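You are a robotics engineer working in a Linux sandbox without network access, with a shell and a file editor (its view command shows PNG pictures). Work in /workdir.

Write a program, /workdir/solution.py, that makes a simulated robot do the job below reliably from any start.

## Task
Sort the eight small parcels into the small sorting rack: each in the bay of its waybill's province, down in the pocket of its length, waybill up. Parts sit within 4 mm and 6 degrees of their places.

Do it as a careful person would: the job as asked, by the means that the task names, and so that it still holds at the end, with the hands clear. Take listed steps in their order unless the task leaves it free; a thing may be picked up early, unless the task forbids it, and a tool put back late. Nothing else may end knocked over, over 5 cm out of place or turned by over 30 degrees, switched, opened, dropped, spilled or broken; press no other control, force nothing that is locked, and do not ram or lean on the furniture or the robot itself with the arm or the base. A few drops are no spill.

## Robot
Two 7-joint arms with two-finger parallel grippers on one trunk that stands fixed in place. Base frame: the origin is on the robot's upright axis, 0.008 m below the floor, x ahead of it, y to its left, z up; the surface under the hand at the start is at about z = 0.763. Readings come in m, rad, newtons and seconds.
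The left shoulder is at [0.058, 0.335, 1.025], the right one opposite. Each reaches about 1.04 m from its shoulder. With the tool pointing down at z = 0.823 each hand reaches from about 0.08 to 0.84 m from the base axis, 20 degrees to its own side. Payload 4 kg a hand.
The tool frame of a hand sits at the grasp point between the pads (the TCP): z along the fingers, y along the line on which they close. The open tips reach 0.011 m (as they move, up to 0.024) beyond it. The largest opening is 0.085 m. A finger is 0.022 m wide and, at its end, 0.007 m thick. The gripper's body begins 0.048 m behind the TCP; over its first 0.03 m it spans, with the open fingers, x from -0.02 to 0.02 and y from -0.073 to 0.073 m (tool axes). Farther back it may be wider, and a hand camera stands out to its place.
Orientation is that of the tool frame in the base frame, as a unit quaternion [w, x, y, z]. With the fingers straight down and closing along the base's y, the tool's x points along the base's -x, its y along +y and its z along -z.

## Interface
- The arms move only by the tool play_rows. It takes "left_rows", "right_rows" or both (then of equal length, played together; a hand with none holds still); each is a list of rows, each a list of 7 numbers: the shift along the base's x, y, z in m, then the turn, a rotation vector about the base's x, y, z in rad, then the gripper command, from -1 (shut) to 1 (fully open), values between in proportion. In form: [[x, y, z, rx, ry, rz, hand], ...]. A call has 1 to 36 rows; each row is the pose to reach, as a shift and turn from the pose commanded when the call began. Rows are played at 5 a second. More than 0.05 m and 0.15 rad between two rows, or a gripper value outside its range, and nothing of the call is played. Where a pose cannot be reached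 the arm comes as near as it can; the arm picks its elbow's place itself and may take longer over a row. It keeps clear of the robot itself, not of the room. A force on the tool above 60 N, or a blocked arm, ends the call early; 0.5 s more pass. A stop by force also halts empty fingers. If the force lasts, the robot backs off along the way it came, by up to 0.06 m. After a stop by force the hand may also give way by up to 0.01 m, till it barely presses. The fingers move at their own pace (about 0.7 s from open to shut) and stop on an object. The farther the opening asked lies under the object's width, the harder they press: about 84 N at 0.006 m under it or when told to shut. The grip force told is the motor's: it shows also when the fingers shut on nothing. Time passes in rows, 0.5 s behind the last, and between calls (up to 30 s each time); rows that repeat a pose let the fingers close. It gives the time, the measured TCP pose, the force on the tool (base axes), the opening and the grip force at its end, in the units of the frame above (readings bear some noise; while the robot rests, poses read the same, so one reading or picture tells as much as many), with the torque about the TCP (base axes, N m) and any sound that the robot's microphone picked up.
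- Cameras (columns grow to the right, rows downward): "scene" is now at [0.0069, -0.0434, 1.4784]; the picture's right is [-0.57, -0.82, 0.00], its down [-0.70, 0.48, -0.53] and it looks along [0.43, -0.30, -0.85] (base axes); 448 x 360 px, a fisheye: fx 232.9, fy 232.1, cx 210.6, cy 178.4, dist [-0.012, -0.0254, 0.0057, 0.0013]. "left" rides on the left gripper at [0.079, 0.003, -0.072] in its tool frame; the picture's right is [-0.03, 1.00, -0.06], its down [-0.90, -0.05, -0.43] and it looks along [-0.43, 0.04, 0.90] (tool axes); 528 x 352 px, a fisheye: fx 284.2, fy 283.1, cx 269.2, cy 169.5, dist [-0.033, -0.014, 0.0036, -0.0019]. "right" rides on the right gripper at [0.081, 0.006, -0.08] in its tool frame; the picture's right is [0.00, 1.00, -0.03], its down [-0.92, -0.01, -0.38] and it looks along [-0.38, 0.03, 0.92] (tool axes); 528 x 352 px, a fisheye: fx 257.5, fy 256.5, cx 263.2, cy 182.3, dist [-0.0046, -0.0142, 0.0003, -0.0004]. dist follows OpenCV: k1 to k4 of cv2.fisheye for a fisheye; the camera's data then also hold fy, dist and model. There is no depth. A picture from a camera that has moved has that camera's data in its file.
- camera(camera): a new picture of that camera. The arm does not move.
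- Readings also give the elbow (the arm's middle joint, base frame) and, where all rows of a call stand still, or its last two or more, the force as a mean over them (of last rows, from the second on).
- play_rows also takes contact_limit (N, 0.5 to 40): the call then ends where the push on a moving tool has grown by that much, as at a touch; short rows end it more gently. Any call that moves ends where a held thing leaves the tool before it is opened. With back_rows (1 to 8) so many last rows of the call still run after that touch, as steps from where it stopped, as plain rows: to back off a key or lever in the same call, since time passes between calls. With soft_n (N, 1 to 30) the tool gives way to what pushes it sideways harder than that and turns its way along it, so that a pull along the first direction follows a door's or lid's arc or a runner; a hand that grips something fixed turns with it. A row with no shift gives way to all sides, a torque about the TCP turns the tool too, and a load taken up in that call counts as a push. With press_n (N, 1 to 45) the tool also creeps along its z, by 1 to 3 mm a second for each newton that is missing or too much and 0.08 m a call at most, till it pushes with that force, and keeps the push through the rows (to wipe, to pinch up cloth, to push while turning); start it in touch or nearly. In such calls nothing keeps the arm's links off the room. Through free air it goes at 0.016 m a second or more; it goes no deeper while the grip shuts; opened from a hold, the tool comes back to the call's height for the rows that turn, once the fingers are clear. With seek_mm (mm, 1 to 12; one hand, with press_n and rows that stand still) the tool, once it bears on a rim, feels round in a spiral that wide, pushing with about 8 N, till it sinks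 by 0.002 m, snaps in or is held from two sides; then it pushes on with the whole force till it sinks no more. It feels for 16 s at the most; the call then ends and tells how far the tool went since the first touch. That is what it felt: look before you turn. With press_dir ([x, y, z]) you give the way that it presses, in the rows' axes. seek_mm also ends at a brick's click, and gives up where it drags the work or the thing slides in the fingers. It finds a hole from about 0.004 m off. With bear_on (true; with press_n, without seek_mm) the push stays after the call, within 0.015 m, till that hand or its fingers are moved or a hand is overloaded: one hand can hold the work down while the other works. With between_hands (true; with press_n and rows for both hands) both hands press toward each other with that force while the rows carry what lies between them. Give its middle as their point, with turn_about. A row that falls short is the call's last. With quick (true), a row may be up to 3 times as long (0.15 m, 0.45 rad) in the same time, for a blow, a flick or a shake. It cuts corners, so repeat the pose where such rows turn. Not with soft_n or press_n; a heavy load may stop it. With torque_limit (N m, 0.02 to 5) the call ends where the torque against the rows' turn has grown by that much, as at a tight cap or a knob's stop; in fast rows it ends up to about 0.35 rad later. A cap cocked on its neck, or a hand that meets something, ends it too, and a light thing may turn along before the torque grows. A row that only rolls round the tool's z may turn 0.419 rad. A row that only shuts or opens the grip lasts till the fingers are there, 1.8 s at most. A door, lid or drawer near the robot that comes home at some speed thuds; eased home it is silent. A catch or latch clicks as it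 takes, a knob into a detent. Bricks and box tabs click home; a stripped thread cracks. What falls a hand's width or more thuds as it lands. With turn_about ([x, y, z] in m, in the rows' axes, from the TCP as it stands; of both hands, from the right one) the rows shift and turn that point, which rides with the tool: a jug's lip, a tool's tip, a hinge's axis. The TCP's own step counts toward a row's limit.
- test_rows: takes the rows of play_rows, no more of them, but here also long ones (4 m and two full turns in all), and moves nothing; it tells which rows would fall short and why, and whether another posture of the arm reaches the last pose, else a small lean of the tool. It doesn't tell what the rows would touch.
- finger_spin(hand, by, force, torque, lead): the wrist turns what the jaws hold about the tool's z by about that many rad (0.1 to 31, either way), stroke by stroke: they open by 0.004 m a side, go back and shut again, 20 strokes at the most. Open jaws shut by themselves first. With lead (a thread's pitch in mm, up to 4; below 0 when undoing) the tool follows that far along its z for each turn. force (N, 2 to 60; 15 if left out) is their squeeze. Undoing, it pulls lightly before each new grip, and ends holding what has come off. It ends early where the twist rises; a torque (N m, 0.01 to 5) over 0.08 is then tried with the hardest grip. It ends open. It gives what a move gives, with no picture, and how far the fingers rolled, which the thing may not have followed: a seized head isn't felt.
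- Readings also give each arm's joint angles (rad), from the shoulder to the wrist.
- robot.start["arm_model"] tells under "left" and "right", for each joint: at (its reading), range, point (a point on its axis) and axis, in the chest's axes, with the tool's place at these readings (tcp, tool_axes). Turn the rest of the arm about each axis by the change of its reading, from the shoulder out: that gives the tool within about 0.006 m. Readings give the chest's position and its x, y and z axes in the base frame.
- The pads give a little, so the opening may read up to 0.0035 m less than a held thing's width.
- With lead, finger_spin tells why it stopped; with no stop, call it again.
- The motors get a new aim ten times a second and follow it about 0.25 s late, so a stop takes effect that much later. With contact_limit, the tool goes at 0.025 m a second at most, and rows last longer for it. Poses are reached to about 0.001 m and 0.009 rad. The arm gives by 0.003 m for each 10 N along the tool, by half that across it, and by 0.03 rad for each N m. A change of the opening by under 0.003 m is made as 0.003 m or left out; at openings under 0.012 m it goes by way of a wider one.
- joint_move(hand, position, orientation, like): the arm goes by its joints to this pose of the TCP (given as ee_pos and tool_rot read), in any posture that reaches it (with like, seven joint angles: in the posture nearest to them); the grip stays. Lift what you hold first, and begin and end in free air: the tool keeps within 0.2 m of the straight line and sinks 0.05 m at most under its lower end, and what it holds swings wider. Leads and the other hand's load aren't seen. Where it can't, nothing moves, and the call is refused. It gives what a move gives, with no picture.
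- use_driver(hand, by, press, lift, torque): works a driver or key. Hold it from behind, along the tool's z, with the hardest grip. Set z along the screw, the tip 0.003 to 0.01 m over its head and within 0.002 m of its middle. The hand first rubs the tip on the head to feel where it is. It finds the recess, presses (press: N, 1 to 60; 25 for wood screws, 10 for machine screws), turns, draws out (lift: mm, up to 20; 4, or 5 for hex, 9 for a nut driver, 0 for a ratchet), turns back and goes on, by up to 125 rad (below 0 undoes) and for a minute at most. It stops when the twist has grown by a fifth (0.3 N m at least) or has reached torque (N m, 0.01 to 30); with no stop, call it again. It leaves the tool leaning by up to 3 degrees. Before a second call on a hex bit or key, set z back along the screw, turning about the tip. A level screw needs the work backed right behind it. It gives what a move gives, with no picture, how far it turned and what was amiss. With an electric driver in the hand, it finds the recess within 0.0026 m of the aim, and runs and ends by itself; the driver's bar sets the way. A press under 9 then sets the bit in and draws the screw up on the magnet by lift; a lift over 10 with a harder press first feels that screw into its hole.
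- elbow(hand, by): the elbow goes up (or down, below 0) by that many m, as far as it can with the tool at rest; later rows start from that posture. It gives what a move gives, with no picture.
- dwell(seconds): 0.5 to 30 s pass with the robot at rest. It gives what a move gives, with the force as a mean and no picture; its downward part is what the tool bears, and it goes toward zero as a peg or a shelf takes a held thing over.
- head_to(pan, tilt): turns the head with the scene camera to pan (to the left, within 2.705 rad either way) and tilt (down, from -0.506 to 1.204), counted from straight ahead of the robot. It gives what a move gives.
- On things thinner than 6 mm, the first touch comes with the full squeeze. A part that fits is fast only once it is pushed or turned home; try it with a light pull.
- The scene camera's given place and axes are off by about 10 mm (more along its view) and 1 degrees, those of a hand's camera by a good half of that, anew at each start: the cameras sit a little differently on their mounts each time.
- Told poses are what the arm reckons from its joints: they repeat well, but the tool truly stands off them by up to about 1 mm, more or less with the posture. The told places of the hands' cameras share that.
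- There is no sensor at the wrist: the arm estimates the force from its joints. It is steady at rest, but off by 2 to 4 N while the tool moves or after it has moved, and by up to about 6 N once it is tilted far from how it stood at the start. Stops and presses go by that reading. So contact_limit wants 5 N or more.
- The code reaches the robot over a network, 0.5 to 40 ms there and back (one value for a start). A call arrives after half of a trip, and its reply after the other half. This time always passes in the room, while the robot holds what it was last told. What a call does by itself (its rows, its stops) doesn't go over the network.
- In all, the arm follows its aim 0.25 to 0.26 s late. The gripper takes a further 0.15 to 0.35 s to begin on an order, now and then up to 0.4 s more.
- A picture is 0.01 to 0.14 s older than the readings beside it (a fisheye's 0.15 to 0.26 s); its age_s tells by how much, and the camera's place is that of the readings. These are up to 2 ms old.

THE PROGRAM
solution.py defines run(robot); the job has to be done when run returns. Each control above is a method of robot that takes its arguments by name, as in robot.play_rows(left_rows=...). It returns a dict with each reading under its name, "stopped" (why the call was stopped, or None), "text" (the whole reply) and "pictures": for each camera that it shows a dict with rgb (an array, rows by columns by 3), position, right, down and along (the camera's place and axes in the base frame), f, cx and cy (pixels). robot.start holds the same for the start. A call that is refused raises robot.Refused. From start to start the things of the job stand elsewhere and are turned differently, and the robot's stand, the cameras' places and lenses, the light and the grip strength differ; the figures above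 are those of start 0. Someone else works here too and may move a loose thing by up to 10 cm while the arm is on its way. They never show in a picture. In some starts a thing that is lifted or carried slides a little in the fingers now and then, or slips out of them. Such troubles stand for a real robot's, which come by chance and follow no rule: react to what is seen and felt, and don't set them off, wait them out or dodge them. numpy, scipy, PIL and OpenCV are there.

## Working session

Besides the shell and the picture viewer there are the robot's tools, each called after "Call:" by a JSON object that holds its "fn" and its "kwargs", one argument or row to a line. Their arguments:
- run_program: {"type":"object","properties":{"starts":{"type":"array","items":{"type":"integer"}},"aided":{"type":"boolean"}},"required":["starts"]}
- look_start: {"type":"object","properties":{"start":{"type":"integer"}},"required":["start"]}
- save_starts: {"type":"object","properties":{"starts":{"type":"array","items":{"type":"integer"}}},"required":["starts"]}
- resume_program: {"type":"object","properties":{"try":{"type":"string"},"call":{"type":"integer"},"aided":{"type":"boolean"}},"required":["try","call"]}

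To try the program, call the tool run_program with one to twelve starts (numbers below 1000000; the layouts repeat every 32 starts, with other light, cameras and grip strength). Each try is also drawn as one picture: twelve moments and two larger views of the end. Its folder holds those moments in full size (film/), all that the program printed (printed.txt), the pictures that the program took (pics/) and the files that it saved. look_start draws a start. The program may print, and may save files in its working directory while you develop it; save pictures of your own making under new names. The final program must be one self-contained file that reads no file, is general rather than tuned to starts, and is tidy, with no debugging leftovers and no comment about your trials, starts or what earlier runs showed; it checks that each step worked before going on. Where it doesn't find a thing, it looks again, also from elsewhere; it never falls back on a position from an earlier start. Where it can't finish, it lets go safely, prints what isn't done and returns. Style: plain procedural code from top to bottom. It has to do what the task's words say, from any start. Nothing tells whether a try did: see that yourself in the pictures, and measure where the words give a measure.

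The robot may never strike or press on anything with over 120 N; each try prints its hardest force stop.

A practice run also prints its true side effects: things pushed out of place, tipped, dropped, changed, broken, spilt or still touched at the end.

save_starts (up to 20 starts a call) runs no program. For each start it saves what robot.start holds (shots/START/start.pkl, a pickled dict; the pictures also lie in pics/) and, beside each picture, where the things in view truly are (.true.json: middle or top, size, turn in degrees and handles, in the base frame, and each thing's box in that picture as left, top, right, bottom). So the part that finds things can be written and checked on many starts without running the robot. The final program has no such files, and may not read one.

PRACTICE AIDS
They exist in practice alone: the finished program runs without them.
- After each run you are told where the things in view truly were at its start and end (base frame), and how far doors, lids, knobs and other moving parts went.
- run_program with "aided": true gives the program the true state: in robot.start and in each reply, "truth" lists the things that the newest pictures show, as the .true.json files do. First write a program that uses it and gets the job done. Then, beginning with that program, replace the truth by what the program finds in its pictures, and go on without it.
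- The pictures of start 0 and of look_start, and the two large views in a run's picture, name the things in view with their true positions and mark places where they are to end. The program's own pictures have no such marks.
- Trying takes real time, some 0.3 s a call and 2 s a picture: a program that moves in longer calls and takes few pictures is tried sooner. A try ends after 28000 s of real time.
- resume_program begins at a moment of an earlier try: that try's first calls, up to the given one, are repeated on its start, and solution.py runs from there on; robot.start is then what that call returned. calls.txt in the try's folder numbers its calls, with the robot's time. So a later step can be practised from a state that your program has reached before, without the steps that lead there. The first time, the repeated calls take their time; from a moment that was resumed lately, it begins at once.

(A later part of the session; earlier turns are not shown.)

```bash
cd /workdir && ls && wc -l src/* && cat tmp/build.sh && cat src/a_base.py
```

```text
pics
runs
shots
solution.py
src
start0
tmp
  207 src/a_base.py
  312 src/b_see.py
   96 src/c_move.py
  103 src/d_survey.py
   99 src/e_plan.py
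  145 src/f_work.py
   20 src/tpl.txt
   37 src/z_grip.py
   78 src/z_log.py
 1097 total
#!/bin/bash
# build.sh [dev]: joins src/*.py into solution.py
cd /workdir
python3 - "$@" <<'P'
import glob,sys
s=''.join(open(f).read() for f in sorted(glob.glob('src/[a-y]_*.py'))).replace('@@TPL@@',open('src/tpl.txt').read()).rstrip()+'\n'
open('tmp/sol.py','w').write(s)
if len(sys.argv)>1:
    for a in sys.argv[1:]:
        if a!='clean': s+='\n\n'+open(f'src/z_{a}.py').read()
    open('solution.py','w').write(s)
P
"""Sort eight small parcels into the sorting rack by province and length.

The hand cameras find the rack and are calibrated on it. Each waybill is then read and located by matching its
print, and each parcel is gripped across its width, measured again in the fingers and lowered into its pocket.

Poses are 4 x 4 matrices in the base frame. The rack's frame lies on the table under its middle, with x toward its
back. A parcel's frame lies in the middle of its waybill, with x along its length and z out of the waybill. Sizes
of rack and parcels are design sizes, to be multiplied by the scale that is measured on the rack.
"""
import base64
import itertools
import zlib

import cv2
import numpy as np
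from scipy.linalg import block_diag
from scipy.optimize import linear_sum_assignment
from scipy.spatial.transform import Rotation

PARCEL_WIDTH = 0.052
PARCEL_LENGTH = {"long": 0.115, "short": 0.085}
PARCEL_HEIGHTS = {"long": (0.036, 0.042), "short": (0.042, 0.048)}
TRAY_FLOOR = 0.004

RACK_HALF_WIDTH = 0.160
ROW_DEPTH = 0.155
ROWS = ((-ROW_DEPTH, 0.016), (0.0, 0.060))  # front edge and floor height of each step
BAYS = [(front, middle, floor) for front, floor in ROWS for middle in (0.0802, -0.0802)]
POCKET_SIDE = {"long": 0.039, "short": -0.039}
POCKET_FRONT = 0.0306
POCKET_PLAY = 0.0023
WALL = 0.0023
RIM = 0.0137
POCKET_DEPTH = 0.0157
PLATE_SPAN = (0.001, 0.0272)
PLATE_HALF_WIDTH = 0.0773
PLATE_TOP = 0.0132
TABLE, BODY, BLUE, PLATE, OTHER = range(5)

HANDS = {"left": 1, "right": -1}
SHOULDER = np.array([0.058, 0.335, 1.025])
ARM_REACH = 0.728  # from the shoulder to the wrist
WRIST_LENGTH = 0.31  # from the wrist to the TCP
ARM_DOUBT = (0.0005, 0.001)  # how far a hand may be shifted and turned from its reading
FULL_OPENING = 0.085
FIRST_SQUEEZE = 0.0016
GRIP_FORCE = 9.0
RELEASE_GAP = 0.0045
TRAVEL_HEIGHT = 0.18
WRIST_PARTS = [((-0.04, -0.04, -0.16), (0.04, 0.04, -0.08)), ((0.04, -0.02, -0.11), (0.1, 0.02, -0.06))]
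UP = np.array([0.0, 0.0, 1.0])

# The waybills' print: one 70 x 42 picture for each province, 1 mm a pixel, ink from 0 to 7.
PROVINCES = ("JIANGSU", "ZHEJIANG", "HENAN", "SHANDONG")
WAYBILL_PRINT = """
@@TPL@@
"""
INK = np.frombuffer(zlib.decompress(base64.b64decode(WAYBILL_PRINT)), np.uint8).reshape(4, 70, 42)
WAYBILLS = dict(zip(PROVINCES, 1 - INK.astype(np.float32) * 0.12))
KINDS = list(itertools.product(PROVINCES, PARCEL_LENGTH))


# ---------------------------------------------------------------- geometry

def frame(position=(0, 0, 0), turn=(0, 0, 0)):
    pose = np.eye(4)
    pose[:3, :3] = Rotation.from_rotvec(turn).as_matrix()
    pose[:3, 3] = position
    return pose


def apply(pose, points):
    return np.asarray(points) @ pose[:3, :3].T + pose[:3, 3]


def local(pose, points):
    return (np.asarray(points) - pose[:3, 3]) @ pose[:3, :3]


def moved(pose, shift=(0, 0, 0), turn=(0, 0, 0)):
    """The pose shifted and turned about its own origin, both in base axes."""
    result = frame(pose[:3, 3] + shift, turn)
    result[:3, :3] = result[:3, :3] @ pose[:3, :3]
    return result


def at_height(pose, height):
    return moved(pose, UP * (height - pose[2, 3]))


def offset(start, end):
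    """The shift and the turn that lead from one pose to another, in base axes."""
    return end[:3, 3] - start[:3, 3], Rotation.from_matrix(end[:3, :3] @ start[:3, :3].T).as_rotvec()


def norm(vector):
    return np.linalg.norm(vector, axis=-1)


def unit(vector):
    return vector / np.maximum(norm(vector), 1e-12)[..., None]


def near(pose, other, distance, angle):
    shift, turn = offset(pose, other)
    return norm(shift) <= distance and norm(turn) <= angle


def heading(pose):
    return np.arctan2(-pose[0, 1], pose[1, 1])


def grid(rows, columns, pitch):
    """Points in a frame's xy plane, laid out like a picture that has x upward and y to the left."""
    x, y = np.mgrid[:rows, :columns]
    return np.dstack([(rows - 1) / 2 - x, (columns - 1) / 2 - y, 0 * x]) * pitch


def box_points(low, high, counts=(2, 2, 2)):
    return np.array(list(itertools.product(*map(np.linspace, low, high, counts))))


def box_distance(box, points):
    """How far points lie outside a box (pose, low corner, high corner); below zero inside it."""
    pose, low, high = box
    excess = abs(local(pose, points) - (low + high) / 2) - (high - low) / 2
    return norm(np.maximum(excess, 0)) + np.minimum(excess.max(-1), 0)


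def pocket_middle(bay, length):
    front, middle, floor = BAYS[bay]
    return np.array([front + POCKET_FRONT + POCKET_PLAY + PARCEL_LENGTH[length] / 2,
                     middle + POCKET_SIDE[length], floor])


def rack_parts():
    """The rack as boxes: low corners, high corners and materials."""
    parts = [(front, -RACK_HALF_WIDTH, 0, front + ROW_DEPTH, RACK_HALF_WIDTH, floor, BODY) for front, floor in ROWS]
    for bay, (front, middle, floor) in enumerate(BAYS):
        parts.append((front + PLATE_SPAN[0], middle - PLATE_HALF_WIDTH, floor,
                      front + PLATE_SPAN[1], middle + PLATE_HALF_WIDTH, floor + PLATE_TOP, PLATE))
        for length, size in PARCEL_LENGTH.items():
            x, y, _ = pocket_middle(bay, length)
            a, b, top = size / 2 + POCKET_PLAY, PARCEL_WIDTH / 2 + POCKET_PLAY, floor + RIM
            parts += [(x - a - WALL, y - b - WALL, floor, x + a + WALL, y - b, top, BLUE),
                      (x - a - WALL, y + b, floor, x + a + WALL, y + b + WALL, top, BLUE),
                      (x - a - WALL, y - b, floor, x - a, y + b, top, BLUE),
                      (x + a, y - b, floor, x + a + WALL, y + b, top, BLUE)]
    parts = np.array(parts)
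    return parts[:, :3], parts[:, 3:6], parts[:, 6].astype(int)


def rack_edge_points(lows, highs):
    """Points along the level edges of the rack's boxes, and the edges' directions."""
    points, directions = [], []
    for low, high in zip(lows, highs):
        for axis in np.eye(3)[:2]:
            count = int((high - low) @ axis / 0.007)
            if count > 1:
                edge = box_points(low + 0.005 * axis, high - 0.005 * axis, np.where(axis, count, 2))
                points.append(edge)
                directions.append(np.tile(axis, (len(edge), 1)))
    return np.vstack(points), np.vstack(directions)


RACK_LOWS, RACK_HIGHS, RACK_MATERIALS = rack_parts()
EDGE_POINTS, EDGE_DIRECTIONS = rack_edge_points(RACK_LOWS[2:], RACK_HIGHS[2:])


def parcel_size(job, kind):
    height = job["heights"].get(kind, np.mean(PARCEL_HEIGHTS[kind[1]]))
    return job["scale"] * np.array([PARCEL_LENGTH[kind[1]], PARCEL_WIDTH, height])


def parcel_box(job, kind, pose):
    size = parcel_size(job, kind)
    return pose, size * [-0.5, -0.5, -1], size * [0.5, 0.5, 0]


def parcel_points(job, kind, pose, counts=(2, 2, 2)):
    _, low, high = parcel_box(job, kind, pose)
    return apply(pose, box_points(low, high, counts))


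def pocket_pose(job, pocket):
    """The middle of the floor of the pocket that is meant for this kind of parcel."""
    middle = pocket_middle(job["bays"][pocket[0]], pocket[1])
    return job["rack"] @ frame(job["scale"] * (middle + UP * (RIM - POCKET_DEPTH)))


def tip_reach(opening):
    """How far the fingertips reach beyond the TCP; they swing on links as they open."""
    return np.sqrt(0.057 ** 2 - (opening / 2 - 0.0063) ** 2) - 0.033


def hand_parts(opening):
    """The hand as boxes in the tool frame: pads, their backs, knuckles and links, then the palm."""
    y, tip = opening / 2, tip_reach(opening)
    parts = []
    for side in (1, -1):
        parts += [((-0.011, side * y, tip - 0.038), (0.011, side * (y + 0.0075), tip)),
                  ((-0.008, side * y, tip - 0.038), (0.008, side * (y + 0.012), tip - 0.011)),
                  ((-0.019, side * y, tip - 0.060), (0.019, side * (y + 0.014), tip - 0.039)),
                  ((-0.014, side * y, -0.080), (0.014, side * (y + 0.031), tip - 0.045))]
    return parts + [((-0.02, -0.045, -0.08), (0.02, 0.045, -0.048))]
```

```bash
cd /workdir && cat src/b_see.py
```

```text
# ---------------------------------------------------------------- pictures

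def blur(image, sigma):
    return cv2.GaussianBlur(image, (0, 0), sigma)


def sample(image, pixels):
    pixels = pixels.astype(np.float32)
    return cv2.remap(image, pixels[..., 0], pixels[..., 1], cv2.INTER_LINEAR)


def told_camera(picture):
    axes = np.column_stack([picture["right"], picture["down"], picture["along"]])
    return frame(picture["position"], Rotation.from_matrix(axes).as_rotvec())


def camera_pose(job, view):
    error = job["mount_error"][view["hand"]]
    return view["told"] @ frame(error[:3], error[3:])


def to_pixels(view, points):
    """The fisheye's picture of points that are given in the camera's own frame."""
    lens = view["lens"]
    radius = np.maximum(norm(points[..., :2]), 1e-9)
    angle = np.minimum(np.arctan2(radius, points[..., 2]), 1.3)
    bent = angle * np.polyval([*lens["dist"][::-1], 1], angle ** 2)
    return points[..., :2] * (bent / radius)[..., None] * [lens["f"], lens["fy"]] + [lens["cx"], lens["cy"]]


def project(job, view, points):
    return to_pixels(view, local(camera_pose(job, view), points))


def masked(job, view, mask, bodies, margin):
    """The mask without what the given bodies (sets of points) cover in the picture."""
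    mask = mask.copy()
    for points in bodies:
        outline = cv2.convexHull(project(job, view, points).astype(np.int32))
        cv2.fillConvexPoly(mask, outline, 0)
        cv2.polylines(mask, [outline], True, 0, 2 * margin)
    return mask


def make_view(job, hand, picture, tool, opening):
    """Prepare a picture. The ratio of blue to red (tint) tells the materials apart in light and in shade."""
    rgb = np.asarray(picture["rgb"], np.float32)
    smooth = blur(rgb, 0.6)
    view = {"hand": hand, "lens": picture, "told": told_camera(picture), "tool": tool, "rgb": smooth,
            "grey": rgb.mean(2), "tint": np.log((smooth[..., 2] + 4) / (smooth[..., 0] + 4))}
    lit = np.zeros(rgb.shape[:2], np.float32)
    bright = cv2.findNonZero((blur(view["grey"], 1) > 12).astype(np.uint8))
    if bright is not None:
        cv2.fillConvexPoly(lit, cv2.convexHull(bright), 1)
    fingers = [apply(tool, box_points(low, high, (3, 2, 3))) for low, high in hand_parts(opening)]
    view["clear"] = masked(job, view, cv2.erode(lit, np.ones((9, 9))), fingers, 3)
    return view


# ---------------------------------------------------------------- the rack

def first_hits(origin, rays):
    """The distance and the material of what each ray meets first on the rack."""
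    inverse = 1 / np.where(abs(rays) < 1e-9, 1e-9, rays)[:, None]
    a, b = (RACK_LOWS - origin) * inverse, (RACK_HIGHS - origin) * inverse
    enter, leave = np.minimum(a, b).max(2), np.maximum(a, b).min(2)
    enter[(enter >= leave) | (enter <= 0)] = 9.0
    part, distance = enter.argmin(1), enter.min(1)
    material = np.where(distance < 9.0, RACK_MATERIALS[part], TABLE)
    flank = origin[2] + distance * rays[:, 2] < RACK_HIGHS[part, 2] - 1e-5
    return distance, np.where((material == PLATE) & flank, OTHER, material)


def visible_edges(job, view):
    """The edge points of walls and name plates that should show, with normals toward the wall or the plate."""
    origin = local(job["rack"], camera_pose(job, view)[:3, 3]) / job["scale"]
    rays = unit(EDGE_POINTS - origin)
    across = unit(np.cross(rays, EDGE_DIRECTIONS))
    (near_a, a), (near_b, b), (_, wide_a), (_, wide_b) = [
        first_hits(origin, rays + angle * across) for angle in (2e-4, -2e-4, 0.008, -0.008)]
    wall = (np.maximum(a, b) == BLUE) & (np.minimum(a, b) == BODY)
    keep = (wall | (np.maximum(a, b) == PLATE)) & (a != b) & (a == wide_a) & (b == wide_b)
    keep &= abs(np.minimum(near_a, near_b) - norm(EDGE_POINTS - origin)) < 0.002
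    pixels, ahead, inside = [project(job, view, apply(job["rack"], job["scale"] * (EDGE_POINTS + 1e-4 * step)))
                             for step in (0, EDGE_DIRECTIONS, across * np.sign(a - b)[:, None])]
    normals = unit(ahead - pixels)[:, ::-1] * [1, -1]
    normals *= np.sign(((inside - pixels) * normals).sum(1))[:, None]
    parcels = [parcel_points(job, kind, pose, (5, 3, 2)) for kind, pose in job["parcels"].items()]
    keep &= sample(masked(job, view, view["clear"], parcels, 3), pixels[None])[0] > 0.99
    return EDGE_POINTS[keep], pixels[keep], normals[keep], wall[keep]


def edge_strength(view, pixels, normals, wall):
    """The step across each edge at the given pixels (edges x places x 2); about 1 for a clear edge."""
    across, along = normals[:, None], normals[:, None, ::-1] * [1.5, -1.5]
    steps = [sum(sample(image, pixels + slide * along + 0.6 * across)
                 - sample(image, pixels + slide * along - 0.6 * across) for slide in (-1, 0, 1))
             for image in (view["tint"], view["grey"])]
    return np.where(wall[:, None], steps[0] / 0.3, steps[1] / 30)


def match_edges(job, view, radius, slide=0):
    """Find the rack's edges within radius pixels, after sliding them as a whole by up to slide pixels."""
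    points, pixels, normals, wall = visible_edges(job, view)
    if len(points) < 10:
        return {"view": view, "points": points[:0], "pixels": pixels[:0], "normals": normals[:0], "expected": 0}
    if slide:
        shifts = grid(slide + 1, slide + 1, 2)[..., :2].reshape(-1, 2)
        strength = edge_strength(view, pixels[::2, None] + shifts, normals[::2], wall[::2])
        pixels = pixels + shifts[np.clip(strength, -1, 1).sum(0).argmax()]
    steps = np.arange(-radius - 0.5, radius + 0.6, 0.5)
    strength = edge_strength(view, pixels[:, None] + steps[:, None] * normals[:, None], normals, wall)
    best = strength[:, 1:-1].argmax(1) + 1
    before, peak, after = [strength[np.arange(len(best)), best + step] for step in (-1, 0, 1)]
    found = (peak >= before) & (peak >= after) & (peak > 0.45)
    distance = steps[best] + 0.25 * (before - after) / np.minimum(before - 2 * peak + after, -1e-6)
    return {"view": view, "points": points[found], "pixels": (pixels + distance[:, None] * normals)[found],
            "normals": normals[found], "expected": len(points)}


def edge_errors(job, matches):
    return np.concatenate([
        ((project(job, match["view"], apply(job["rack"], job["scale"] * match["points"])) - match["pixels"])
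         * match["normals"]).sum(1) for match in matches])


def adjusted(job, change):
    """The job with its rack (x, y, z, heading, scale) and both cameras' mounts (6 numbers each) changed."""
    errors = {hand: job["mount_error"][hand] + part for hand, part in zip(HANDS, change[5:].reshape(2, 6))}
    return dict(job, rack=moved(job["rack"], change[:3], UP * change[3]), scale=job["scale"] + change[4],
                mount_error=errors)


def fit_rack(job, views, rack_doubt, mount_doubt=(1e-6, 1e-6), radii=(5, 3, 2), slide=0):
    """Fit rack and mounts to the views, each as far as it is in doubt; only the last view may need to slide.

    Gives the fitted job, the share of the last view's edges that agree with it, and how many those are.
    """
    doubt = np.r_[rack_doubt, np.tile(np.repeat(mount_doubt, 3), 2)]
    state = np.zeros(len(doubt))
    for stage, radius in enumerate(radii):
        fitted = adjusted(job, state * doubt)
        matches = [match_edges(fitted, view, min(radius, 3)) for view in views[:-1]]
        matches.append(match_edges(fitted, views[-1], radius, 0 if stage else slide))
        errors = edge_errors(fitted, matches)
        slopes = np.column_stack([(edge_errors(adjusted(fitted, nudge), matches) - errors) / 1e-5
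                                  for nudge in 1e-5 * np.eye(len(doubt))])
        arm_slopes = np.split((slopes[:, 5:11] + slopes[:, 11:]) * np.repeat(ARM_DOUBT, 3),
                              np.cumsum([len(match["points"]) for match in matches[:-1]], dtype=int))
        slopes = np.hstack([slopes * doubt, block_diag(*arm_slopes) * (len(views) > 1)])
        step, prior = np.zeros(slopes.shape[1]), np.pad(state, (0, 6 * len(views)))
        for _ in range(8):
            weights = 0.5 / (1 + ((errors + slopes @ step) * 3 / radius) ** 2)
            step = -np.linalg.solve(slopes.T * weights @ slopes + np.eye(len(step)),
                                    slopes.T @ (weights * errors) + prior)
        state += step[:len(state)]
    fitted = adjusted(job, state * doubt)
    agreeing = int((abs(edge_errors(fitted, matches[-1:])) < 1.5).sum())
    return fitted, agreeing / max(matches[-1]["expected"], 1), agreeing


def guess_rack(job, view):
    """Search the table for the pattern of the blue pocket walls; gives the likeliest poses with their scales."""
    pitch, size, patch = 0.003, 300, 125
    walls = np.minimum(cv2.morphologyEx(blur(view["tint"], 0.8), cv2.MORPH_TOPHAT, np.ones((13, 13))), 0.35)
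    walls *= view["clear"] * (view["tint"] > -0.3)
    camera, table = camera_pose(job, view), job["rack"][2, 3]
    middle = camera[:3, 3] + camera[:3, 2] * (table - camera[2, 3]) / camera[2, 2]
    guesses = []
    for angle in np.radians(np.arange(-60, 61, 3)):
        plane = apply(frame(middle, UP * angle), grid(size, size, pitch))
        levels = [blur(sample(walls, project(job, view, plane + UP * (floor + RIM / 2))), 1) for _, floor in ROWS]
        for scale in np.arange(0.88, 1.13, 0.03):
            score = 0
            for row, level in enumerate(levels):
                pattern = np.zeros((patch, patch), np.float32)
                for bay, length in itertools.product((2 * row, 2 * row + 1), PARCEL_LENGTH):
                    half = np.array([PARCEL_LENGTH[length], PARCEL_WIDTH]) / 2 + POCKET_PLAY + WALL / 2
                    corners = patch // 2 - (pocket_middle(bay, length)[:2] + [half, -half]) * scale / pitch
                    cv2.rectangle(pattern, *np.rint(corners[:, ::-1]).astype(int).tolist(), 1)
                score = score + cv2.matchTemplate(level, blur(pattern, 1) - blur(pattern, 4), cv2.TM_CCORR)
            _, peak, _, (column, line) = cv2.minMaxLoc(score)
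            guesses.append((peak, frame(plane[line + patch // 2, column + patch // 2], UP * angle), scale))
    return [guess[1:] for guess in sorted(guesses, key=lambda guess: -guess[0])[:4]]


def read_plates(job, views):
    """Read the characters on the name plates; gives each province's bay, or None if they are not clear."""
    scores = np.zeros((len(PROVINCES), len(BAYS)))
    for view, (bay, (front, middle, floor)) in itertools.product(views, enumerate(BAYS)):
        plate = grid(26, 150, 0.001) + [front + np.mean(PLATE_SPAN), middle, floor + PLATE_TOP]
        image = sample(view["grey"], project(job, view, apply(job["rack"], job["scale"] * plate)))
        for index, province in enumerate(PROVINCES):
            match = cv2.matchTemplate(blur(image, 0.6), blur(WAYBILLS[province], 0.6)[23:43], cv2.TM_CCOEFF_NORMED)
            scores[index, bay] = max(scores[index, bay], match.max() * (image.min() > 0))
    provinces, bays = linear_sum_assignment(-scores)
    return dict(zip(PROVINCES, bays)) if scores[provinces, bays].min() > 0.55 else None


# ---------------------------------------------------------------- the waybills

WAYBILL_GRID = grid(70, 42, 0.001)


def print_contrast(image, seen, sigma):
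    """The print without the shading across it, scaled to length one over the pixels that are seen."""
    weight = seen.astype(np.float32)
    fine, coarse = [(blur(image * weight, s) + 1e-6) / (blur(weight, s) + 1e-6) for s in (sigma, 3 + 2 * sigma)]
    contrast = fine / coarse - np.mean((fine / coarse)[seen])
    return contrast / (norm(contrast[seen]) + 1e-9)


def align_waybill(job, view, pose, province, lean, squeeze=1e-5, sigmas=(2.0, 1.2, 0.7)):
    """Refine a waybill's pose on its print, as far as it may lean and be squeezed narrower; gives pose and match."""
    camera = camera_pose(job, view)[:3, 3]
    grey = blur(view["grey"], 0.0004 * view["lens"]["f"] / max(norm(camera - pose[:3, 3]), 0.05))
    stiffness = (0.005 / np.array([0.01, 0.01, 0.01, lean, lean, 0.2, squeeze])) ** 2
    total, match = np.zeros(7), 0.0
    for sigma in sigmas:
        for _ in range(8):
            points = job["scale"] * WAYBILL_GRID * [1, 1 + total[6], 1]
            pixels, rays = project(job, view, apply(pose, points)), points - local(pose, camera)
            seen = np.pad(sample(view["clear"], pixels)[1:-1, 1:-1] > 0.99, 1)
            if seen[22:58].mean() < 0.4 or rays[0, 0, 2] > -0.02:
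                return pose, 0.0
            wanted, shown = [print_contrast(image, seen, sigma) for image in (WAYBILLS[province], sample(grey, pixels))]
            match = float(shown[seen] @ wanted[seen])
            slope = np.dstack(np.gradient(wanted, -0.001 * job["scale"]))
            slope = np.dstack([slope, -(slope * rays[..., :2]).sum(2) / rays[..., 2]])
            inner = cv2.erode(seen.astype(np.uint8), None) > 0
            slopes = np.dstack([slope, np.cross(points, slope), slope[..., 1] * points[..., 1]])[inner]
            step = np.linalg.solve(slopes.T @ slopes + np.diag(stiffness),
                                   slopes.T @ (wanted - shown / max(match, 0.5))[inner] - stiffness * total)
            total += step
            pose = pose @ frame(step[:3], step[3:6])
            if norm(slopes @ step) < 0.01 * sigma:
                break
    return pose, match


def paper_and_ink(rgb):
    """From a picture at 1 mm a pixel: where it is white and where it has fine dark strokes, at 2 mm a pixel."""
    paper = cv2.morphologyEx(rgb, cv2.MORPH_CLOSE, cv2.getStructuringElement(cv2.MORPH_ELLIPSE, (13, 13)))
    layers = np.sqrt(paper[..., 2]), ((paper - rgb) / np.sqrt(paper + 10))[..., 0]
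    return [blur(cv2.resize(layer, None, fx=0.5, fy=0.5, interpolation=cv2.INTER_AREA), 0.8) for layer in layers]


def spot_waybills(job, view, height):
    """Rough poses of what looks like a waybill that lies about level at this height."""
    size = 320
    camera = camera_pose(job, view)
    middle = camera[:3, 3] + camera[:3, 2] * (height - camera[2, 3]) / camera[2, 2]
    pixels = project(job, view, middle + grid(2 * size, 2 * size, 0.001 * job["scale"]))
    layers = paper_and_ink(sample(view["rgb"], pixels))
    waybill = np.pad(100 * np.mean(list(WAYBILLS.values()), 0), 1, "edge")
    paper, ink = paper_and_ink(np.dstack([np.pad(waybill, 5, constant_values=card) for card in (80, 60, 30)]))
    plane = grid(size, size, 0.002 * job["scale"])
    peaks = []
    for degrees in range(0, 360, 8):
        turn = cv2.getRotationMatrix2D(((size - 1) / 2,) * 2, -degrees, 1)
        white, strokes = [cv2.warpAffine(layer, turn, (size, size)) for layer in layers]
        score = (0.3 * cv2.matchTemplate(white, paper, cv2.TM_CCOEFF_NORMED)
                 + 0.7 * cv2.matchTemplate(strokes[2:-2, 2:-2], ink[2:-2, 2:-2], cv2.TM_CCOEFF_NORMED))
        for line, column in np.argwhere((score > 0.5) & (score == cv2.dilate(score, np.ones((15, 15))))):
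            window = np.s_[line:line + paper.shape[0], column:column + paper.shape[1]]
            if strokes[window].std() > 0.3:
                pose = frame(middle, UP * np.radians(degrees)) @ frame(plane[window].mean((0, 1)))
                peaks.append((score[line, column], pose))
    spots = []
    for _, pose in sorted(peaks, key=lambda peak: -peak[0]):
        if all(norm(pose[:3, 3] - other[:3, 3]) > 0.02 for other in spots):
            spots.append(pose)
    return spots[:14]


def read_waybill(job, view, spot):
    """Try every province both ways round on a spot; gives province and pose, or None if none stands out."""
    trials = [align_waybill(job, view, spot @ frame(turn=UP * turn), province, 0.1, sigmas=(2.0,))
              for province in PROVINCES for turn in (0, np.pi)]
    pose, match = max(trials, key=lambda trial: trial[1])
    if match < 0.6:
        return None
    trials = sorted([(*align_waybill(job, view, pose, province, 0.3, sigmas=(1.2, 0.8)), province)
                     for province in PROVINCES], key=lambda trial: -trial[1])
    pose, match, province = trials[0]
    if match < 0.72 or match - trials[1][1] < 0.06:
        return None
    level, level_match = align_waybill(job, view, frame(pose[:3, 3], UP * heading(pose)), province, 1e-5, sigmas=(0.8,))
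    is_level = pose[2, 2] > 0.9992 or pose[2, 2] > 0.99 and level_match > match - 0.004
    return province, level if is_level else pose


def length_evidence(job, view, pose):
    """For each end, the share of the top that a long parcel would have there which does show as cardboard."""
    def patch(distance, rows):
        pixels = project(job, view, apply(pose, job["scale"] * (grid(rows, 40, 0.001) + [distance, 0, 0])))
        return np.log(sample(view["rgb"], pixels)[sample(view["clear"], pixels) > 0.99] + 4)

    paper = np.percentile(patch(0, 60), 75, axis=0)
    rims = np.vstack([patch(0.039, 2), patch(-0.039, 2)]) - paper
    if len(rims) < 20:
        return []
    card = np.median(rims[rims.mean(1) <= np.median(rims.mean(1))], axis=0)
    shares = []
    for end in (patch(0.0505, 8) - paper, patch(-0.0505, 8) - paper):
        if len(end) > 100:
            tint, light = end[:, 2] - end[:, 0], end.mean(1)
            brown = (tint < -0.25) & (tint > card[2] - card[0] - 0.4) & (light > min(card.mean(), -0.6) - 0.35)
            shares.append(np.mean(brown | (light > -0.1) & (tint < 0.04)))
    return shares
```

```bash
cd /workdir && cat src/c_move.py src/d_survey.py
```

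```text
# ---------------------------------------------------------------- moving

def tool_pose(job, hand):
    w, x, y, z = job["readings"][hand + "_tool_rot"]
    return frame(job["readings"][hand + "_ee_pos"], Rotation.from_quat([x, y, z, w]).as_rotvec())


def hand_pose(position, yaw, tilt, roll=0.0):
    """Fingers down, the camera on the side given by yaw, and the fingers leaning toward that side by tilt."""
    return frame(position, Rotation.from_euler("ZYX", [yaw, -tilt, np.pi + roll]).as_rotvec())


def hand_numbers(pose):
    """The position, yaw, tilt and roll of a hand's pose."""
    return np.r_[pose[:3, 3], Rotation.from_matrix(pose[:3, :3] * [1, -1, -1]).as_euler("ZYX") * [1, -1, 1]]


def shoulder(hand):
    return SHOULDER * [1, HANDS[hand], 1]


def overreach(hand, pose):
    return norm(apply(pose, [0, 0, -WRIST_LENGTH]) - shoulder(hand)) - ARM_REACH


def within_reach(hand, pose, pivot=None):
    """The pose, leant about the pivot (or else the TCP) as far as the arm needs it to reach there."""
    pivot = pose[:3, 3] if pivot is None else pivot
    lean = frame(pivot, 0.01 * unit(np.cross(shoulder(hand) - pivot, pose[:3, 2]))) @ frame(-pivot)
    for _ in range(70):
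        if overreach(hand, pose) <= 0:
            break
        pose = lean @ pose
    return pose


def subdivided(poses, step):
    """Poses along the given ones, at most a step apart; the wrist never turns by way of its stop."""
    result = poses[:1]
    for start, end in zip(map(hand_numbers, poses), map(hand_numbers, poses[1:])):
        count = int(max(norm((end - start)[:3]), norm((end - start)[3:]) / 2.7) / step) + 1
        result += [hand_pose(numbers[:3], *numbers[3:]) for numbers in np.linspace(start, end, count + 1)[1:]]
    return result


def play(job, hand, steps, **options):
    """Play steps (shift and turn) with the hand's present opening; gives why the call stopped, or None."""
    command = float(np.clip(2 * job["opening"][hand] / FULL_OPENING - 1, -1, 1))
    reply = job["robot"].play_rows(**{hand + "_rows": [[*np.ravel(step).tolist(), command] for step in steps]},
                                   **options)
    job["readings"].update(reply)
    return reply["stopped"]


def move(job, hand, poses, step=0.03, **options):
    """Move through the poses and come to rest; tells whether the hand got there without a stop."""
    poses = [within_reach(hand, pose) for pose in subdivided([tool_pose(job, hand), *poses], step)[1:]]
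    poses = subdivided([tool_pose(job, hand), *poses], 0.04)[1:] + poses[-1:] * 2
    for first in range(0, len(poses), 26):
        start, part = tool_pose(job, hand), poses[first:first + 26]
        stopped = play(job, hand, [offset(start, pose) for pose in part], **options)
        if stopped or not near(tool_pose(job, hand), part[-1], 0.004, 0.035):
            return False
    return True


def set_opening(job, hand, opening):
    job["opening"][hand] = min(opening, FULL_OPENING)
    play(job, hand, np.zeros((3, 6)))


def travel(job, hand, pose):
    """Take the empty hand to a pose, over all that stands on the table."""
    start, height = tool_pose(job, hand), job["rack"][2, 3] + TRAVEL_HEIGHT
    return move(job, hand, [at_height(end, height) for end in (start, pose) if end[2, 3] < height] + [pose])


def park(job, hand):
    side = HANDS[hand]
    pose = hand_pose((0.42, side * max(side * job["rack"][1, 3] + 0.42, 0.38), 1.08), 0, 0.3)
    return near(tool_pose(job, hand), pose, 0.03, 0.2) or travel(job, hand, pose)


def make_room(job, hand):
    job["busy_hand"] = hand
    return all(park(job, other) for other in HANDS if other != hand)


def turn_cameras_outward(job):
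    """Park both hands, each wrist turning toward the middle of its range."""
    for hand, side in HANDS.items():
        wrist = job["readings"][hand + "_joint angles"][6]
        play(job, hand, [np.r_[0, 0, 0, 0.1 * side * np.sign(wrist) * UP]])
        park(job, hand)


# ---------------------------------------------------------------- looking

def take_view(job, hand):
    picture = job["robot"].camera(camera=hand)["pictures"][hand]
    return make_view(job, hand, picture, tool_pose(job, hand), job["readings"][hand + "_grip_width"])


def look_at(job, hand, target, yaw, tilt, distance):
    """Take a picture of a point from this distance, with the point a little above the picture's middle."""
    pose = hand_pose(target, yaw, tilt) @ frame(-apply(job["mount"][hand], distance * np.array([0, -0.12, 1])))
    pose = within_reach(hand, pose, target)
    make_room(job, hand)
    travel(job, hand, at_height(pose, max(pose[2, 3], job["rack"][2, 3] + TRAVEL_HEIGHT - 0.02)))
    return take_view(job, hand)


def find_rack(job):
    """Look over the table, from one place after another, till the rack shows; gives the view that shows it."""
    for x, y in itertools.product((0.62, 0.5, 0.74), (-0.04, 0.04, -0.25, 0.25)):
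        view = look_at(job, "left" if y > 0 else "right", np.array([x, y, job["rack"][2, 3]]), 0, 0.4, 0.46)
        fits = [fit_rack(dict(job, rack=rack, scale=scale), [view], (0.02, 0.02, 0.01, 0.1, 0.05), radii=(5, 3, 2, 2))
                for rack, scale in guess_rack(job, view)]
        fitted, share, count = max(fits, key=lambda fit: fit[2])
        if share > 0.65 and count > 150:
            job.update(fitted)
            return view
    raise RuntimeError("the sorting rack wasn't found")


def survey_rack(job):
    """Measure the rack and both cameras' mounts from several sides, and read the bays' name plates."""
    views = [find_rack(job)]
    for hand in sorted(HANDS, key=lambda hand: hand != views[0]["hand"]):
        side = HANDS[hand]
        for yaw, tilt, distance in ((0, 0.4, 0.42), (0, 0.7, 0.3), (0, 0.35, 0.22), (0.9, -0.05, 0.25),
                                    (-1.5, 0.6, 0.27), (-2.6, 0, 0.27), (-0.7, 0.3, 0.3), (0, 0.1, 0.3)):
            view = look_at(job, hand, apply(job["rack"], 0.04 * UP), side * yaw, tilt, distance)
            fitted, share, _ = fit_rack(job, views + [view], (0.01, 0.01, 0.01, 0.03, 0.03), (0.006, 0.01),
                                        radii=(7, 5, 3, 2), slide=30)
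            if share > 0.6:
                job.update(fitted)
                views.append(view)
            if sum(view["hand"] == hand for view in views[1:]) == 6:
                break
        if sum(view["hand"] == hand for view in views) < 3:
            raise RuntimeError(f"the {hand} camera doesn't show the rack clearly")
    job["bays"] = read_plates(job, views)
    if not job["bays"]:
        raise RuntimeError("the bays' name plates can't be read")


def track_rack(job, view):
    """Follow the rack, and what is in it, in a picture from close by; tells whether it shows."""
    fitted, share, count = fit_rack(job, [view], (0.001, 0.001, 0.0002, 0.002, 0))
    if share < 0.55:
        guesses = [job["rack"]] + [rack for rack, _ in guess_rack(job, view) if near(rack, job["rack"], 0.11, 0.6)]
        fitted, share, count = max([fit_rack(dict(job, rack=rack), [view], (0.02, 0.02, 0, 0.1, 0), radii=(7, 5, 3, 2),
                                             slide=30) for rack in guesses], key=lambda fit: fit[1] * fit[2])
        if share < 0.65 or count < 80:
            return False
    change = fitted["rack"] @ np.linalg.inv(job["rack"])
    job["parcels"].update({kind: change @ job["parcels"][kind] for kind in set(KINDS) - set(unsorted(job))})
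    job["rack"] = fitted["rack"]
    return True


def identify(job, view, province, pose):
    """The kind of the parcel under a waybill, by the cardboard at its ends or else by what lay there before."""
    shares = length_evidence(job, view, pose)
    if shares and min(shares) < 0.3:
        return province, "short"
    if len(shares) == 2 and min(shares) > 0.58:
        return province, "long"
    for kind, known in job["parcels"].items():
        if kind[0] == province and near(pose, known, 0.02, 0.5):
            return kind
    return None


def note_parcels(job, view, heights=()):
    """Note the parcels whose waybills show where they were last seen or at about these heights; gives their kinds."""
    seen = {}
    for spot in [*job["parcels"].values(), *(spot for height in heights for spot in spot_waybills(job, view, height))]:
        reading = read_waybill(job, view, spot)
        kind = reading and identify(job, view, *reading)
        if not kind or any(near(reading[1], pose, 0.025, np.pi) for pose in seen.values()):
            continue
        pose, known = reading[1], job["parcels"].get(kind)
        seen[kind] = pose
        shift = offset(view["tool"], pose)[0]
        if known is None or not near(pose, known, 0.012, 0.15) or norm(shift * [1, 1, 0.3]) < 0.05:
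            job["parcels"] = {other: place for other, place in job["parcels"].items()
                              if not near(place, pose, 0.025, np.pi)}
            job["parcels"][kind] = pose
    return list(seen)


def look_at_trays(job):
    for hand, side in HANDS.items():
        target = apply(job["rack"], job["scale"] * np.array([0.02, side * 0.34, 0.046]))
        note_parcels(job, look_at(job, hand, target, 0, 0.4, 0.33), [target[2]])
```

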